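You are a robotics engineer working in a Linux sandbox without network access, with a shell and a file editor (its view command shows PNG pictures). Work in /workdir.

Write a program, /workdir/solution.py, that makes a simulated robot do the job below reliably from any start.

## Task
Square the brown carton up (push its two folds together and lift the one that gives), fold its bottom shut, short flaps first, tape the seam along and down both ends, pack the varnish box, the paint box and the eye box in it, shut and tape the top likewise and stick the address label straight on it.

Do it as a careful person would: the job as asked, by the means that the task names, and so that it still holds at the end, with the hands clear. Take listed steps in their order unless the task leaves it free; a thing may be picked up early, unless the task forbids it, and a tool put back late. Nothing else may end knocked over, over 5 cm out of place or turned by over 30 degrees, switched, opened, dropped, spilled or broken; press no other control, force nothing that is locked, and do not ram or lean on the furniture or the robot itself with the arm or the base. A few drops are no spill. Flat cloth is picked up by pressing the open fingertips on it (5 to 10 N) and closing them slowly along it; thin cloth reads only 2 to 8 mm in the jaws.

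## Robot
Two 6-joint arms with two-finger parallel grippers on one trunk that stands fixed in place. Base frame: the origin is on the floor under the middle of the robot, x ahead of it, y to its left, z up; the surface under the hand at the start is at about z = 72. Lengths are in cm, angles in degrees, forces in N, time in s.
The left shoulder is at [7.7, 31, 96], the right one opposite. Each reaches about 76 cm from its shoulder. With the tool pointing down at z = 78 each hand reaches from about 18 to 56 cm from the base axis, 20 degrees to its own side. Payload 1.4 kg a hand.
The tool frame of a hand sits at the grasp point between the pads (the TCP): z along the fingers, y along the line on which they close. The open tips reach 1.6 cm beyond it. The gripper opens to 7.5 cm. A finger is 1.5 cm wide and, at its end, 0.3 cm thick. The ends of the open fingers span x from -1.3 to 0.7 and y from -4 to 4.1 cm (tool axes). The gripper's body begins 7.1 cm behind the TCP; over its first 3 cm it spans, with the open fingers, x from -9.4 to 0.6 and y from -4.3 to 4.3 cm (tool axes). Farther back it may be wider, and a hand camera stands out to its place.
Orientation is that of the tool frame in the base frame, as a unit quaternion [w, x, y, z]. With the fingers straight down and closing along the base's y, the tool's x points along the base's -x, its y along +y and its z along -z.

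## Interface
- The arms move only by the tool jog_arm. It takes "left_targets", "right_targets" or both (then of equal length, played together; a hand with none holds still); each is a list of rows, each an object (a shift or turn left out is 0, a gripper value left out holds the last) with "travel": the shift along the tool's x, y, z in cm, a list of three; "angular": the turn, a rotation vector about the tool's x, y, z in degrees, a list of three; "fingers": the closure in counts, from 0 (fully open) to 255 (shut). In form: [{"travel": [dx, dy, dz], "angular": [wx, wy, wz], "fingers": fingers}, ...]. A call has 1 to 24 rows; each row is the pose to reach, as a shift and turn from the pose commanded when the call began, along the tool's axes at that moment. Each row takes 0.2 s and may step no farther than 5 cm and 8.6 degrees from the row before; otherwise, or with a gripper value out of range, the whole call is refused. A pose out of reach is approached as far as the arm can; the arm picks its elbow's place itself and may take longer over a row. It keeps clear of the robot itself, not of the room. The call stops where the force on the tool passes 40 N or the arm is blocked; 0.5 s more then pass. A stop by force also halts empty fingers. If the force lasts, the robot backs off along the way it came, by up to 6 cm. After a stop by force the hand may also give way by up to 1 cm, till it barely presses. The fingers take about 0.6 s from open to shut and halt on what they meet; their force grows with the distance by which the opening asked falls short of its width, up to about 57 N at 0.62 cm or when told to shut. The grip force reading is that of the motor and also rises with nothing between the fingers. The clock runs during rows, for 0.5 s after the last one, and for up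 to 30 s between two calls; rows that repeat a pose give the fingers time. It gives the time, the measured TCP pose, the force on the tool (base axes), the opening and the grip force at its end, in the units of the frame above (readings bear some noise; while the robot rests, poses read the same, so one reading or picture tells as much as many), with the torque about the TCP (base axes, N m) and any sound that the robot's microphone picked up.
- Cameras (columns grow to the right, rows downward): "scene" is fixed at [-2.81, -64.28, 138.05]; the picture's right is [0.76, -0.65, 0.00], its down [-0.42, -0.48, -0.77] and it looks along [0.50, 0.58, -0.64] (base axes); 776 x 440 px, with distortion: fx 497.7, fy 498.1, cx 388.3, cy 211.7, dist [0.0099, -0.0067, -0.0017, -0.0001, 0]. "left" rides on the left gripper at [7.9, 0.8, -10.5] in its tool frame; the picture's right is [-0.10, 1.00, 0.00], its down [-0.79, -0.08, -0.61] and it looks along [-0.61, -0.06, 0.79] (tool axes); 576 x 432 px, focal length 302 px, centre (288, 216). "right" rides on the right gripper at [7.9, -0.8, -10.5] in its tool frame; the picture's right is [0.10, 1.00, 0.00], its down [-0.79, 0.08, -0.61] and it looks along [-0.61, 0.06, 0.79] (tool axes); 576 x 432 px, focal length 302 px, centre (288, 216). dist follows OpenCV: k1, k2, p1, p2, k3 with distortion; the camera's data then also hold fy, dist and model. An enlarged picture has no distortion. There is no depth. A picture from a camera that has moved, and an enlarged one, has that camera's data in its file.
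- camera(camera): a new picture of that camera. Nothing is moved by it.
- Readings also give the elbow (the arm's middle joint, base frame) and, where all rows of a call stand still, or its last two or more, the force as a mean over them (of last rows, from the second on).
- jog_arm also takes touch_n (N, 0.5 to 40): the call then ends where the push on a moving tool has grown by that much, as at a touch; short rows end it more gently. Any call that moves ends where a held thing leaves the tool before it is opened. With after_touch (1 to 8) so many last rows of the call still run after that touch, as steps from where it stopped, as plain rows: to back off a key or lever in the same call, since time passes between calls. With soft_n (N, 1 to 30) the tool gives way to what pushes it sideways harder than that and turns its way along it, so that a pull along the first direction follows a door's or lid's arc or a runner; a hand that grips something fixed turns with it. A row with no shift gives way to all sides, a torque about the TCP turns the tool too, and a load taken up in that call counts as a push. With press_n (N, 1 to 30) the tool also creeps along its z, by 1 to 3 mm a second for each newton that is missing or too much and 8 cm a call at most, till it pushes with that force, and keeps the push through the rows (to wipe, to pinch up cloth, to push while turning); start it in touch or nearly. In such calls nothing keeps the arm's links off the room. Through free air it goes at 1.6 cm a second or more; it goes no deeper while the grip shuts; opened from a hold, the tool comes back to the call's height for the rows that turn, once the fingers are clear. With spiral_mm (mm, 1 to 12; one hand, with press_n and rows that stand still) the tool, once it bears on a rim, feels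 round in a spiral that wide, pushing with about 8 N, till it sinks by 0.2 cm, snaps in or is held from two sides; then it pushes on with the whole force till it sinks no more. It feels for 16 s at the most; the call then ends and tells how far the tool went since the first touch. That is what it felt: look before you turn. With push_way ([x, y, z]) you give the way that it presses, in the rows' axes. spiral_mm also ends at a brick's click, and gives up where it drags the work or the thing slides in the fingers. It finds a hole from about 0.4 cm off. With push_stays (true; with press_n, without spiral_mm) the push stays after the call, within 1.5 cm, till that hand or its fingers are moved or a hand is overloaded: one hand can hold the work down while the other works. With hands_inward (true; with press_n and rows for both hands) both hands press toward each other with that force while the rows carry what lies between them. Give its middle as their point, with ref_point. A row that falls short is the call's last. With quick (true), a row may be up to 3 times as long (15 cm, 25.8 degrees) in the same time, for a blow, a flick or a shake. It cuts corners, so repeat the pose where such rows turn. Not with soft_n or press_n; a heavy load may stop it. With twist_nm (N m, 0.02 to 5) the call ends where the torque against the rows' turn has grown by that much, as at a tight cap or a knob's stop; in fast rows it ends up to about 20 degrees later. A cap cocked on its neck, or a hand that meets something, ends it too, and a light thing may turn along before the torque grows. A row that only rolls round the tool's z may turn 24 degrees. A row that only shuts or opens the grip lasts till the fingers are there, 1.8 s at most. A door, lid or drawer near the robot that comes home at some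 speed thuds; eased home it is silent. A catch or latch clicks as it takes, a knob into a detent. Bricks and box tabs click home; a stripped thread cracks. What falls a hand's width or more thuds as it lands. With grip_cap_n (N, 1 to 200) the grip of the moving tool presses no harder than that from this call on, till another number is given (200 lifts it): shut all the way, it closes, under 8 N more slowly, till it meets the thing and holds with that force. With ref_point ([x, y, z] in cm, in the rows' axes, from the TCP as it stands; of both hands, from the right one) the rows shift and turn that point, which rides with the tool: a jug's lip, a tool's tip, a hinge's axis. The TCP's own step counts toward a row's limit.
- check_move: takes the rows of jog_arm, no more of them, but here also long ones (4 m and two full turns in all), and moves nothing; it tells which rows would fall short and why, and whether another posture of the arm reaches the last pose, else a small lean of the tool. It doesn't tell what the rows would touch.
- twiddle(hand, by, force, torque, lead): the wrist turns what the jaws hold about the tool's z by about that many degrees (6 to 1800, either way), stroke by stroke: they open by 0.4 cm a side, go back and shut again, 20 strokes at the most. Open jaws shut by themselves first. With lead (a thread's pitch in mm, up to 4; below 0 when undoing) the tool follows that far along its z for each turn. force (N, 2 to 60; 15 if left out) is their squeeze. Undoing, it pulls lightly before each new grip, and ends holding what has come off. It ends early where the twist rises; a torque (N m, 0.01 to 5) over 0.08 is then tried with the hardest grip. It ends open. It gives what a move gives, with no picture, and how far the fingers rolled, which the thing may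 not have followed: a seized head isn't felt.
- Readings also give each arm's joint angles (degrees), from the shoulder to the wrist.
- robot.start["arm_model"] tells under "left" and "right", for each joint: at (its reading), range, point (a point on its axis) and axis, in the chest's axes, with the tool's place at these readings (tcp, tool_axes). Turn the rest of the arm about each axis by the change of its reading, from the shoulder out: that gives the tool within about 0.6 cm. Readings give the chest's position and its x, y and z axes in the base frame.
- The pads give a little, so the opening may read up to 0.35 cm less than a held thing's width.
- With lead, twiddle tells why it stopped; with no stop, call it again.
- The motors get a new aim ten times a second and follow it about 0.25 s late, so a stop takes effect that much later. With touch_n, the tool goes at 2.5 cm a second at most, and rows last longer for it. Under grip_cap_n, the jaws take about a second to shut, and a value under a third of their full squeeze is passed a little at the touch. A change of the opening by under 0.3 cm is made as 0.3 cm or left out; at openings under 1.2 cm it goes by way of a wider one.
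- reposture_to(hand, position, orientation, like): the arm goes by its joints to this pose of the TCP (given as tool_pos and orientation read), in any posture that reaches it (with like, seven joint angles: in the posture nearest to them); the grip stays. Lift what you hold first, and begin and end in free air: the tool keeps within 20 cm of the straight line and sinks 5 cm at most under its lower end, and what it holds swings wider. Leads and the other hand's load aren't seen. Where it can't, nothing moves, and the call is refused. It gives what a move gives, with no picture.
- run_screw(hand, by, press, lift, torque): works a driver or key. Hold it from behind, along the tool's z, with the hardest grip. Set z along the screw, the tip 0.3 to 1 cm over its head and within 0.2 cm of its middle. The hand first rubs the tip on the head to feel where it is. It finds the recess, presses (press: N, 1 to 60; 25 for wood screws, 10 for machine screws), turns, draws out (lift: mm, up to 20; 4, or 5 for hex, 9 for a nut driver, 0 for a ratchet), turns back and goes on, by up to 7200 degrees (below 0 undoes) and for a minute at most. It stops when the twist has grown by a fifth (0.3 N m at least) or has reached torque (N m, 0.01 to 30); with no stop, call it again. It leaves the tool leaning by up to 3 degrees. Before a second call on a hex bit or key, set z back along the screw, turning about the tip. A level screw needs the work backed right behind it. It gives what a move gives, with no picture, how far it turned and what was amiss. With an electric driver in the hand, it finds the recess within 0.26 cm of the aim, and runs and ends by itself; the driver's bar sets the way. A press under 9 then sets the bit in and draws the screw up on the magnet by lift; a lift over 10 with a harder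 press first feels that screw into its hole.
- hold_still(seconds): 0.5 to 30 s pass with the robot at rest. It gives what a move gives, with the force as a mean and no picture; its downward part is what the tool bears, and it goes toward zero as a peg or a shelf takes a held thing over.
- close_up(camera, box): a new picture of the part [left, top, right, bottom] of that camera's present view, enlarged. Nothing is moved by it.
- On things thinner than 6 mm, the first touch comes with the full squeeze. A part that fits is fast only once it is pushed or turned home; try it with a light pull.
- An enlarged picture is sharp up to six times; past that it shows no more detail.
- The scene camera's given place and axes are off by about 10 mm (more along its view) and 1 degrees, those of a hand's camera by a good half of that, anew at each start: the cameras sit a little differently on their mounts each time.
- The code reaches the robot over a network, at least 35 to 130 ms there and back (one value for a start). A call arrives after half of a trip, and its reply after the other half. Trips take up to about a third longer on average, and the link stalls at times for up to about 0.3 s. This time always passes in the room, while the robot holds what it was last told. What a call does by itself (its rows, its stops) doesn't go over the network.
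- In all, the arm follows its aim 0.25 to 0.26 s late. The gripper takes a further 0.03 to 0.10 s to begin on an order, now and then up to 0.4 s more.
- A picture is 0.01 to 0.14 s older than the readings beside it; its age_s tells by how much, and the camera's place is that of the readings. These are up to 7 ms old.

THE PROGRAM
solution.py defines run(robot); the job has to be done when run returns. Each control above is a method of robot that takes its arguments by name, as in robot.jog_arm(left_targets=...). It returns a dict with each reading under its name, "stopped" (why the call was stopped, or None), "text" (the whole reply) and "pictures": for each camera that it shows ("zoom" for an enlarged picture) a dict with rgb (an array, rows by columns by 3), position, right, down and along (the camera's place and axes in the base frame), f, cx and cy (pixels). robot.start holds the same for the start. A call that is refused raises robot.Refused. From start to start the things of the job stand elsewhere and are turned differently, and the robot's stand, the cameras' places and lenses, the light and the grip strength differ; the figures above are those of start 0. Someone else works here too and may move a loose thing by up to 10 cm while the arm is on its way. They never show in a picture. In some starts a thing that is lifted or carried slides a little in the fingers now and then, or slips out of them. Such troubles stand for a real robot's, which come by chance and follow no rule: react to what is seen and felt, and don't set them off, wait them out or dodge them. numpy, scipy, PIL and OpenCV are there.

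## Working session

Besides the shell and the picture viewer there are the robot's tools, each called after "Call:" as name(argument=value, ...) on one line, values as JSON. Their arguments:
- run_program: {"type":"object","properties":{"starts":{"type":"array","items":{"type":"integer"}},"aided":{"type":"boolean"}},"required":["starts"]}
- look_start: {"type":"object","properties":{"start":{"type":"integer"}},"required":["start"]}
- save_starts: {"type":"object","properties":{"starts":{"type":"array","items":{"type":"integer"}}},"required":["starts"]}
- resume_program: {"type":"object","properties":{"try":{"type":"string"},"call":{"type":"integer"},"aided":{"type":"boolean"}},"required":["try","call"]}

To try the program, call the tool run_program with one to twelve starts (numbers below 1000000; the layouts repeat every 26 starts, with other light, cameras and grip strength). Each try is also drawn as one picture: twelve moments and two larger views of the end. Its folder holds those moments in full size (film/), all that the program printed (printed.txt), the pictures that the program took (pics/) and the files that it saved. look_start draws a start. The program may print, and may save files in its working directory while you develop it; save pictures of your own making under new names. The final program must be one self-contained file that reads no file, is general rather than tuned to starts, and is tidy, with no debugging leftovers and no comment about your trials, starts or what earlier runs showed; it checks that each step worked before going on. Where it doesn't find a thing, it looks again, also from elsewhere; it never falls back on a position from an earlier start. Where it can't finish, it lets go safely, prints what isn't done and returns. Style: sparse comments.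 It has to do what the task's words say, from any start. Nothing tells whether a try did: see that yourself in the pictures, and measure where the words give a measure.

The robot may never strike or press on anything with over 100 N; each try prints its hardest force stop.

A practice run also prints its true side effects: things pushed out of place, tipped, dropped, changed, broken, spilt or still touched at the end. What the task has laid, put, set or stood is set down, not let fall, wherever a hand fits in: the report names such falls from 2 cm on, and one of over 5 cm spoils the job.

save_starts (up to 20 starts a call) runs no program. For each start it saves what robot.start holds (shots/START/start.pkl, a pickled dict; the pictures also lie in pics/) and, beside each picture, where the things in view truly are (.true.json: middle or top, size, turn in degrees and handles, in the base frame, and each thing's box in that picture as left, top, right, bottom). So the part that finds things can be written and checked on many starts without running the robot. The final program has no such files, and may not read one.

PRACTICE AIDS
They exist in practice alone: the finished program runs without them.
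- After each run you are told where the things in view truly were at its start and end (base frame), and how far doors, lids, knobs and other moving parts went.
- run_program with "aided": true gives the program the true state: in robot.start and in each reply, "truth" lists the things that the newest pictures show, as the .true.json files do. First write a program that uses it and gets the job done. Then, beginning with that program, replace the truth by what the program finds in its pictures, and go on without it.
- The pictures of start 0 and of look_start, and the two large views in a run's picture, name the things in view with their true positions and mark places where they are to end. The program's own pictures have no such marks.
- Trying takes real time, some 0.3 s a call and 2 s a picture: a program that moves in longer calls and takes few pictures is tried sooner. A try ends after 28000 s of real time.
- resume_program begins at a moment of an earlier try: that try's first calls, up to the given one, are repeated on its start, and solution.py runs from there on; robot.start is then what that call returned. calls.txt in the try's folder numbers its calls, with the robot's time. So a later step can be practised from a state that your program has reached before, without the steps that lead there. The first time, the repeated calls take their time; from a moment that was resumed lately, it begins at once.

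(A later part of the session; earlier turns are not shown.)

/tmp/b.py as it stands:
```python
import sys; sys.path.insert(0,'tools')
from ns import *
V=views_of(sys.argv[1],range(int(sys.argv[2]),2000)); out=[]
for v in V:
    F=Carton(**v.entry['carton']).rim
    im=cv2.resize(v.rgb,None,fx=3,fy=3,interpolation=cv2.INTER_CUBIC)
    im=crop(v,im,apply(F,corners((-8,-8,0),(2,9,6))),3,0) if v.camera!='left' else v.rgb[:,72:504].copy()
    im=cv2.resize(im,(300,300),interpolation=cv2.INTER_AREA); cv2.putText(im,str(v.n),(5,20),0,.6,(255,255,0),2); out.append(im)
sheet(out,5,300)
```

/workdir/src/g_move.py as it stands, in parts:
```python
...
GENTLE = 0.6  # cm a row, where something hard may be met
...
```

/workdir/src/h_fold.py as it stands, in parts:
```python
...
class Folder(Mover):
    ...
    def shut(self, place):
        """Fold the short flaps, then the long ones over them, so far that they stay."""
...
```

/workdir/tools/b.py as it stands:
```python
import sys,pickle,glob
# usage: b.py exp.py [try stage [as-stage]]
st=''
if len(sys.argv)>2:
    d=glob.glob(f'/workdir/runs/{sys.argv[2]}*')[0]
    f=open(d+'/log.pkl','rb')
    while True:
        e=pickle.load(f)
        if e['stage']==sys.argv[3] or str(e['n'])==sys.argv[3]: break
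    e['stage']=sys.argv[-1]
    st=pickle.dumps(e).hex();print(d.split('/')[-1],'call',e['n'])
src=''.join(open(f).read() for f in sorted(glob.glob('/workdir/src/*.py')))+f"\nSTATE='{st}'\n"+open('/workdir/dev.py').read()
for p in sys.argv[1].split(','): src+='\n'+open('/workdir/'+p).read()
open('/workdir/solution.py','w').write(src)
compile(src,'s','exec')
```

```bash
cd /workdir; cat dev.py; cat tools/dry.py
```

```text
# ---- development only
import pickle, time, traceback, dataclasses
np.set_printoptions(precision=2, suppress=True, linewidth=190)
DRY = globals().get("DRY", False)
G = dict(n=0, truth={}, gauge=pose(), mem={}, clock=0)


def print(*a):
    with open('out.txt', 'a') as f:
        f.write(' '.join(str(x) for x in a) + '\n')


def patch(cls):
    def deco(f):
        old = getattr(cls, f.__name__)
        setattr(cls, f.__name__, lambda s, *a, **k: f(s, old, *a, **k))
    return deco


def state_of(g):
    arms = {h: {k: (v.name if k == 'held' and v else v) for k, v in vars(a).items()} for h, a in g.arms.items()}
    plain = {k: v for k, v in vars(g).items() if k in ('mounts', 'greys', 'edge', 'side', 'fold_place', 'pinched', 'label_at', 'overhead')}
    return dict(G={k: G[k] for k in ('n', 'gauge', 'mem', 'clock')}, errors=dict(ERRORS), arms=arms, plain=plain, things={n: t.at for n, t in g.things.items()},
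                extra={n: {k: getattr(t, k) for k in ('home', 'taken_from', 'inside')} for n, t in g.things.items()}, carton=g.carton and dataclasses.asdict(g.carton))


def restore(g, st):
    g.side = 35
    G.update(st['G']); ERRORS.update(st['errors']); vars(g).update(st['plain'])
    for h, a in st['arms'].items():
        vars(g.arms[h]).update(a, held=g.things.get(a['held']))
    for n, at in st['things'].items():
        g.things[n].at = at
        vars(g.things[n]).update(st.get('extra', {}).get(n, {}))
    g.carton = st['carton'] and Carton(**st['carton'])


def note(g, cam=None, stage=None):
    if DRY:
        return
    r = {k: v for k, v in G['last'].items() if k not in ('pictures', 'text')} if cam else {}
    pics = {c: {k: v for k, v in p.items() if k != 'rgb'} for c, p in G['last'].get('pictures', {}).items()} if cam else {}
    with open('log.pkl', 'ab') as f:
        pickle.dump(dict(state_of(g), n=G['n'], r=r, pics=pics, cam=cam, stage=stage), f)


@patch(Rig)
def call(g, old, name, **k):
    r = G['last'] = old(g, name, **k)
    G['n'] += 1
    G['clock'] = r.get('clock', G['clock'])
    if r.get('truth'):
        G['now'] = {t['name'].replace('brown carton ', ''): t for t in r['truth']}
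        G['truth'].update(G['now'])
    short = [v for k, v in r.items() if 'out of reach' in k]
    if r.get('stopped') or short:
        print('STOP', G['n'], (r['stopped'] or short[0])[:130], [f.name for f in traceback.extract_stack() if f.name not in ('<lambda>', 'call', 'follow')][-4:])
    if name in ('camera', 'close_up'):
        note(g, k['camera'])
    return r


_best = best_path


def best_path(paths, *a, **k):
    i, score = _best(paths, *a, **k)
    if paths and score > (12 if DRY else 12) and traceback.extract_stack()[-2].name != 'plan_peeling':
        print('  score %.0f' % score, list(paths), [f.name for f in traceback.extract_stack() if f.name not in ('<lambda>', 'choose', 'best_path')][-2:],
              *[int(inverse(h, p[i])[1].min()) for h, p in paths.items()], *[clearance(h, inverse(h, p[i])[0], *a[1:5]).round(1) for h, p in paths.items()],
              *['z', next(iter(paths.values()))[i][0, :3, 2], 'x', next(iter(paths.values()))[i][0, :3, 0]] * DRY)
    return i, score


@patch(Rig)
def travel(g, old, hand, *a, **k):
    try:
        old(g, hand, *a, **k)
    finally:
        if g.lack > 0.8:
            print('  lack %.1f' % g.lack, hand, [f.name for f in traceback.extract_stack() if f.name not in ('<lambda>', 'travel')][-3:])


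def show(g, tag='', hands=HANDS):
    for h in hands:
        a = g.arms[h]
        print('   ', G['n'], tag, h[0], a.tip, 'err', a.tip - apply(a.aim, a.point), 'felt', a.felt().round(1), 'gap', a.gap)


def true_frames():
    T, o = G['truth'], {}
    for n, k, d in (('leaflet', 'leaflet', 90), ('label feeder', 'address label', 90), ('tape gun', 'red tape gun', 0), *[(b, b, 0) for b in BOXES]):
        if k in T:
            o[n] = flat(*T[k]['centre'][:2], T[k]['yaw'] + d) @ pose(vec(2.6 * (n == 'label feeder'), 0, 0))
    if 'inside' in T:
        o['flat carton'] = flat(*T['inside']['top'][:2], T['inside']['yaw'] + 90) @ pose(vec(4.5, -7.5, 0))
    return o


def true_carton():
    """Text on the carton's true state, in the program's frame."""
    t = G.get('now', {})
    th = next((t[k]['now'] for k in ('right wall', 'left wall') if k in t), 180 - t['back wall']['now'] if 'back wall' in t else 90)
    d, n = vec(0, -cos(th), sin(th)) * 15, vec(0, sin(th), cos(th)) * 0.175
    mid = dict(front=vec(0, 0, 0.175), left=vec(0, 10.5, 0.35) + d / 2 + n, right=vec(0, -10.5, 0.35) + d / 2 - n, back=vec(0, 0, 0.525) + d)
    P = [(vec(-4.5, 0, 7.8), t['inside']['top'])] if 'inside' in t else []
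    for w, m in mid.items():
        k = 'brown carton' if w == 'front' else w + ' wall'
        if k in t:
            P.append((m, t[k]['centre']))
        for e, s in (('bottom', -1), ('top', 1)):
            if f'{w} {e} flap' in t:
                P.append((m + X * s * (5.1 if w in ('front', 'back') else 4.7), t[f'{w} {e} flap']['pivot']))
    if len(P) < 3:
        return None, 'unseen'
    A, B = np.array([p[0] for p in P]), np.array([p[1] for p in P], float)
    R = Rotation.align_vectors(B - B.mean(0), A - A.mean(0))[0].as_matrix()
    K = G['gauge'] @ pose(B.mean(0) - R @ A.mean(0), R)
    C = apply(K, d / 2 + 0.35 * Z)
    return pose(C, K[:3, :3]), '(%.1f %.1f z%.1f) yaw %.1f skew %.1f up %.2f ' % (*C, heading(K[:3, 1]) - 90, th - 90, K[2, 0]) + ' '.join(sorted(
        '%s%s=%.0f' % (n.split()[-2][0].upper(), n[0], v['now']) for n, v in t.items() if 'flap' in n and abs(v['now']) > 2.5))


def tell(g, tag, cam='scene'):
    """A picture for the truth's sake."""
    if not DRY and G['truth']:
        g.call('camera', camera=cam)
        print('   ', G['n'], tag, true_carton()[1])


def text(c):
    return '(%.1f %.1f) yaw %.1f skew %.1f n%.0f f%.0f l%.0f r%.0f' % (c.x, c.y, c.yaw, c.skew, c.near, c.far, c.left, c.right)


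@patch(Carton)
def fitted(c, old, *a, **k):
    if DRY:
        return c, 1, 999
    t0 = time.process_time()
    new, like, area = old(c, *a, **k)
    print(G['n'], 'SEEN', text(new), 'like %.2f/%.0f' % (like, area * like), '| TRUE', true_carton()[1] if G['truth'] else '')
    return new, like, area


@patch(Thing)
def match(t, old, *a, **k):
    if DRY:
        if t.name in BOXES and t.at is None:
            t.at = G['g'].carton.at @ G['goal']
        return t.at is not None
    ok = old(t, *a, **k)
    true = true_frames().get(t.name)
    if not G['mem'].get('surveyed'):
        G['mem'].setdefault('q', []).append('%s%s%.2f' % (t.name[:2], '+-'[not ok], t.quality[1]))
        return ok
    err = '' if true is None or not ok else inv(G['gauge'] @ true) @ t.at
    print(G['n'], 'seen', t.name, ok, np.round(t.quality, 2), '' if isinstance(err, str) else 'err %.1f %.1f yaw %.1f' % (*err[:2, 3], wrap(heading(err[:3, 0]), 180)))
    return ok


@patch(World)
def survey(g, old):
    old(g)
    G['mem']['surveyed'] = True
    true = true_frames()
    names = [n for n in true if n != 'leaflet']
    if names:
        A, B = np.array([true[n][:3, 3] for n in names]), np.array([g.things[n].at[:3, 3] for n in names])
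        a, b = A - A.mean(0), B - B.mean(0)
        R = rot(Z, angle(np.cross(a, b)[:, 2].sum(), (a * b).sum()))
        G['gauge'] = pose(B.mean(0) - R @ A.mean(0), R)
    print(*G['mem'].get('q', []))
    print('edge', g.edge, g.side, *['%s(%.0f,%.0f,%.0f)' % (n[:4], *t.at[:2, 3], heading(t.at[:3, 0])) +
                            ('e%.1f' % apart(G['gauge'] @ true[n], t.at)[0] if n in true else '') for n, t in g.things.items()])


for _cls, _name in [(Mover, 'carry'), (Mover, 'pick'), (Mover, 'release'), (Mover, 'slide'), (Folder, 'open_flat'), (Folder, 'fold'), (Folder, 'trap_short_flaps'), (World, 'search')]:
    def _wrap(old=getattr(_cls, _name), name=_name):
        def f(g, *a, **k):
            print(G['n'], '>', name, *[text(x) if isinstance(x, Carton) else x.name if isinstance(x, Thing) else x[:2, 3].round(1) if np.shape(x) == (4, 4) else x
                                      for x in a if np.ndim(x) == 0 or np.shape(x) == (4, 4)])
            return old(g, *a, **k)
        return f
    setattr(_cls, _name, _wrap())


@patch(Folder)
def plan_fold(g, old, *a, **k):
    track, flank = old(g, *a, **k)
    if len(a) > 5:
        print('  flank %.0f' % flank, apply(inv(g.carton.rim), apply(track(0), END)), track(0)[:3, 2], clearance('left', inverse('left', np.array([track(0), track(50)]))[0], 0, a[5]))
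    return track, flank


def staged(cls, stages):
    def run(robot):
        if STATE and 'scene' not in robot.start.get('pictures', {}):
            robot.start['pictures'] = dict(scene=dict(position=(0, 60, 138)))
        g = G['g'] = cls(robot)
        G['truth'] = {t['name'].replace('brown carton ', ''): t for t in robot.start.get('truth') or []}
        first = 0
        if STATE:
            st = pickle.loads(bytes.fromhex(STATE))
            restore(g, st)
            first = [n for n, _ in stages].index(st['stage'])
        try:
            for name, step in stages[first:]:
                print('==', name, 'call', G['n'], 't', G['clock'])
                note(g, stage=name)
                step(g)
            print('== end call', G['n'], 't', G['clock'])
            note(g, stage='end')
        except Exception as e:
            print('HALT' if isinstance(e, Halt) else 'CRASH', repr(e), [(f.name, f.lineno) for f in traceback.extract_tb(e.__traceback__) if f.name not in ('<lambda>', 'f')][1:])
    return run
"""dry.py layouts [v]: kinematic dry run of solution.py (hands go exactly to their aims) to catch Halts."""
import os;os.environ['OMP_NUM_THREADS']=os.environ['OPENBLAS_NUM_THREADS']='1'
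import sys,pickle,json,glob,traceback,time,types
from multiprocessing import Pool
src=open('/workdir/solution.py').read()
def one(s):
    start=pickle.load(open(f'/workdir/shots/{s}/start.pkl','rb'));start.pop('truth',None)
    os.makedirs(f'/tmp/dry{s}',exist_ok=True);os.chdir(f'/tmp/dry{s}')
    for f in glob.glob('*'): os.remove(f)
    mod=types.ModuleType('sol');sys.modules['sol']=mod;M=vars(mod);M['DRY']=True;exec(compile(src,'/workdir/solution.py','exec'),M)
    n=[0,0,0];np=M['np']
    def call(self,name,**a):
        n[0]+=1;M['G']['n']+=1;n[1]+=len(a.get('left_targets') or a.get('right_targets') or [])
        for h,arm in self.arms.items():
            arm.angles=arm.q
            for r in a.get(h+'_targets',[]):
                if 'fingers' in r: arm.gap=max(7.5*(1-r['fingers']/255),arm.held.width if arm.held else M['G'].get('width',0))
        M['G']['width']=0
        return dict(stopped=None,text='')
    M['Rig'].call=call
    def picture(self,*a,**k):
        n[2]+=1;return types.SimpleNamespace(grey=0)
    M['World'].picture=picture
    old=M['Mover'].still_there
    og=M['Rig'].grip
    def still(self,hand,thing): n[2]+=2;M['G'].update({'thing':thing} if hasattr(thing,'width') else {});return True
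    def grip(self,hand,gap,*a,**k):
        if gap==0 and 'thing' in M['G']: M['G']['width']=M['G'].pop('thing').width
        return og(self,hand,gap,*a,**k)
    M['Mover'].still_there=still;M['Rig'].grip=grip
    def survey(g):
        F,g.edge,g.side=pickle.load(open('/workdir/cache/layouts.pkl','rb'))[s]
        for k,T in F.items(): g.things[k].at=T@M['pose']((0,-7.5*(k=='flat carton'),0))
        for a in g.arms.values(): a.angles=M['REST'];a.restart()
    M['World'].survey=survey
    for k,f in M.get('DRY_PATCHES',{}).items(): setattr(M['Job'],k,f)
    t=time.time()
    M['run'](types.SimpleNamespace(start=start,Refused=Exception))
    out=open('out.txt').read().splitlines()
    if len(sys.argv)<3: out=[l for l in out if l.startswith(('  score','  lack','HALT','TROUBLE','CRASH')) and 'ZeroDiv' not in l or 'slide' in l]
    return f'--- {s} calls {n[0]} rows {n[1]} pics {n[2]} cpu {time.time()-t:.0f}\n'+'\n'.join(l[:220] for l in out)
L=range(26) if sys.argv[1]=='all' else [int(x)%26 for x in sys.argv[1].split(',')]
with Pool(2,maxtasksperchild=1) as p:
    for r in p.imap(one,L): print(r.strip(),flush=True)
```

```bash
cd /workdir
python3 tools/b.py exp/full.py; (timeout 570 python3 tools/dry.py 6,14,19,22,1,5 > /tmp/dry1.txt 2>&1; cat /tmp/dry1.txt)
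```

```text
--- 6 calls 563 rows 4378 pics 139 cpu 24
14 > slide flat carton [ 42.1 -29.9] {'right': array([[  0., -11.,   1.],
  score 16 ['right'] ['f', 'carry'] 6 [5.4 5.4 5.4 5.4 5.4 5.4 5.4 5.4] z [ 0.3   0.86 -0.42] x [-0.27 -0.35 -0.9 ]
  score 25 ['right'] ['f', 'pick'] 16 [5.  3.4 4.6 5.4 4.3 1.  0.5 0.4] z [ 0.08 -0.04 -1.  ] x [ 0.86 -0.5   0.09]
  score 39 ['right'] ['f', 'pick'] 11 [5.4 5.4 5.4 5.4 3.6 1.4 0.1 0.1] z [ 0.  0. -1.] x [ 0.87 -0.5   0.  ]
  score 21 ['right'] ['f', 'pick'] 10 [3.9 4.7 4.7 5.4 2.2 1.1 0.9 0.6] z [-0.09  0.15 -0.98] x [-0.49  0.85  0.17]
  score 16 ['right'] ['f', 'carry'] 8 [3.7 4.7 4.7 4.7 4.7 3.5 3.7 3.5] z [ 0.28  0.83 -0.48] x [-0.31 -0.39 -0.87]
--- 14 calls 565 rows 4316 pics 141 cpu 29
  score 43 ['left', 'right'] ['square_up', 'opening_place'] 6 17 [-0.9 -0.3  3.6  1.8  1.8] [4.5 0.4 5.4 5.4 1.8 1.8] z [ 0.08 -0.43 -0.9 ] x [-0.99 -0.09 -0.05]
34 > slide flat carton [ 42.7 -14.6] {'right': array([[  0., -11.,   1.],
  score 16 ['right'] ['f', 'carry'] 9 [5.4 5.4 5.4 5.4 5.4 5.4 5.4 5.4] z [ 0.21  0.74 -0.64] x [-0.41 -0.53 -0.74]
  score 25 ['right'] ['f', 'pick'] 8 [5.4 5.4 5.4 5.4 4.3 1.  0.5 0.4] z [ 0.09 -0.   -1.  ] x [ 1.   -0.    0.09]
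  score 39 ['right'] ['f', 'pick'] 7 [5.4 5.4 5.4 5.4 3.6 1.4 0.1 0.1] z [ 0.  0. -1.] x [-0.87  0.5   0.  ]
  score 21 ['right'] ['f', 'pick'] 10 [3.9 4.3 4.6 5.4 2.2 1.1 0.9 0.6] z [-0.09  0.15 -0.98] x [-0.49  0.85  0.17]
  score 16 ['right'] ['f', 'carry'] 8 [2.6 3.6 5.4 5.4 5.4 5.4 2.7 5.4] z [ 0.21  0.67 -0.71] x [-0.5  -0.55 -0.67]
--- 19 calls 573 rows 4520 pics 144 cpu 26
  score 16 ['right'] ['f', 'carry'] 6 [4.2 5.4 5.4 5.4 5.4 5.4 4.2 5.4] z [ 0.3   0.86 -0.42] x [-0.27 -0.35 -0.9 ]
  score 25 ['right'] ['f', 'pick'] 13 [5.4 4.6 5.4 5.4 4.3 1.  0.5 0.4] z [ 0.08 -0.04 -1.  ] x [ 0.86 -0.5   0.09]
  score 39 ['right'] ['f', 'pick'] 11 [5.4 4.3 4.7 5.4 3.6 1.4 0.1 0.1] z [ 0.  0. -1.] x [ 0.87 -0.5   0.  ]
  score 21 ['right'] ['f', 'pick'] 8 [5.4 5.4 5.4 5.4 2.2 1.1 0.9 0.6] z [-0.15  0.09 -0.98] x [-0.85  0.49  0.17]
  score 30 ['right'] ['f', 'carry'] 2 [0.  1.2 4.7 5.4 5.4 5.4 0.  5.4] z [ 0.23  0.77 -0.59] x [-0.38 -0.49 -0.79]
--- 22 calls 550 rows 4370 pics 131 cpu 24
  score 16 ['right'] ['f', 'carry'] 6 [4.2 5.4 5.4 5.4 5.4 5.4 4.5 5.4] z [ 0.3   0.86 -0.42] x [-0.27 -0.35 -0.9 ]
  score 25 ['right'] ['f', 'pick'] 8 [5.4 4.8 5.4 5.4 4.3 1.  0.5 0.4] z [ 0.08 -0.04 -1.  ] x [ 0.86 -0.5   0.09]
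269 > slide paint box [52.5 15.9] {'left': array([[ 0. ,  0. ,  3.2],
  score 39 ['right'] ['f', 'pick'] 8 [3.9 3.8 3.8 5.4 3.6 1.4 0.1 0.1] z [ 0.  0. -1.] x [-0.5   0.87  0.  ]
  score 21 ['right'] ['f', 'pick'] 7 [5.4 5.4 5.4 5.4 2.2 1.1 0.9 0.6] z [-0.09  0.15 -0.98] x [-0.49  0.85  0.17]
  score 29 ['right'] ['f', 'carry'] 2 [0.  1.9 5.4 5.4 5.4 5.4 0.9 5.4] z [ 0.23  0.77 -0.59] x [-0.38 -0.49 -0.79]
--- 1 calls 566 rows 4442 pics 143 cpu 27
  score 21 ['left', 'right'] ['folding_place', 'station'] 8 8 [1.8 1.8 5.4 5.4 5.4 5.4 0.4 0.3] [1.8 1.8 5.4 5.4 5.4 5.4 3.5 3.5] z [ 0.65 -0.69 -0.31] x [-0.41  0.02 -0.91]
14 > slide flat carton [ 35.5 -26.2] {'right': array([[  0., -11.,   1.],
  score 18 ['right'] ['tape', 'station'] 25 [5.4 5.4 5.4 5.4 5.4 5.4 1.6 2.6 5.4 4.8] z [ 0.7   0.57 -0.42] x [-0.39 -0.19 -0.9 ]
  score 33 ['right'] ['f', 'pick'] 21 [5.4 3.9 5.4 5.4 4.3 1.  0.5 0.2] z [-0.04 -0.08 -1.  ] x [-0.5  -0.86  0.09]
  score 51 ['right'] ['f', 'pick'] 8 [ 5.4  5.4  5.4  5.4  3.6  1.4  0.1 -0.1] z [ 0.  0. -1.] x [1. 0. 0.]
  score 34 ['right'] ['f', 'pick'] 10 [4.3 3.8 4.2 5.4 3.6 1.3 0.2 0.2] z [ 0.  0. -1.] x [-1.  0.  0.]
  score 324 ['right'] ['tape', 'station'] 25 [5.4 5.4 5.4 5.4 5.4 5.4 5.4 0.  5.4 5.4] z [ 0.72  0.55 -0.42] x [-0.39 -0.18 -0.9 ]
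  score 68 ['right'] ['f', 'carry'] 7 [ 0.6  2.6  5.4  5.4  5.4  4.8 -1.7  4.8] z [ 0.26  0.8  -0.54] x [-0.42 -0.41 -0.81]
--- 5 calls 553 rows 4321 pics 139 cpu 25
26 > slide flat carton [ 37.2 -33.5] {'right': array([[  0., -11.,   1.],
  score 16 ['right'] ['f', 'carry'] 9 [5.4 5.4 5.4 5.4 5.4 5.4 5.4 5.4] z [ 0.28  0.83 -0.48] x [-0.31 -0.39 -0.87]
  score 23 ['right'] ['f', 'pick'] 12 [4.7 4.3 5.  5.4 4.3 1.  0.5 0.5] z [-0.04  0.08 -1.  ] x [-0.5   0.86  0.09]
  score 39 ['right'] ['f', 'pick'] 8 [5.4 3.6 5.4 5.4 3.6 1.4 0.1 0.1] z [ 0.  0. -1.] x [-0.5   0.87  0.  ]
  score 18 ['right'] ['f', 'pick'] 20 [5.4 5.4 5.4 5.4 2.2 1.1 0.9 0.7] z [ 0.15 -0.09 -0.98] x [ 0.85 -0.49  0.17]
  score 18 ['right'] ['f', 'carry'] 3 [4.2 5.2 5.2 5.2 5.2 3.  4.2 4. ] z [ 0.27  0.82 -0.51] x [-0.33 -0.42 -0.85]
```

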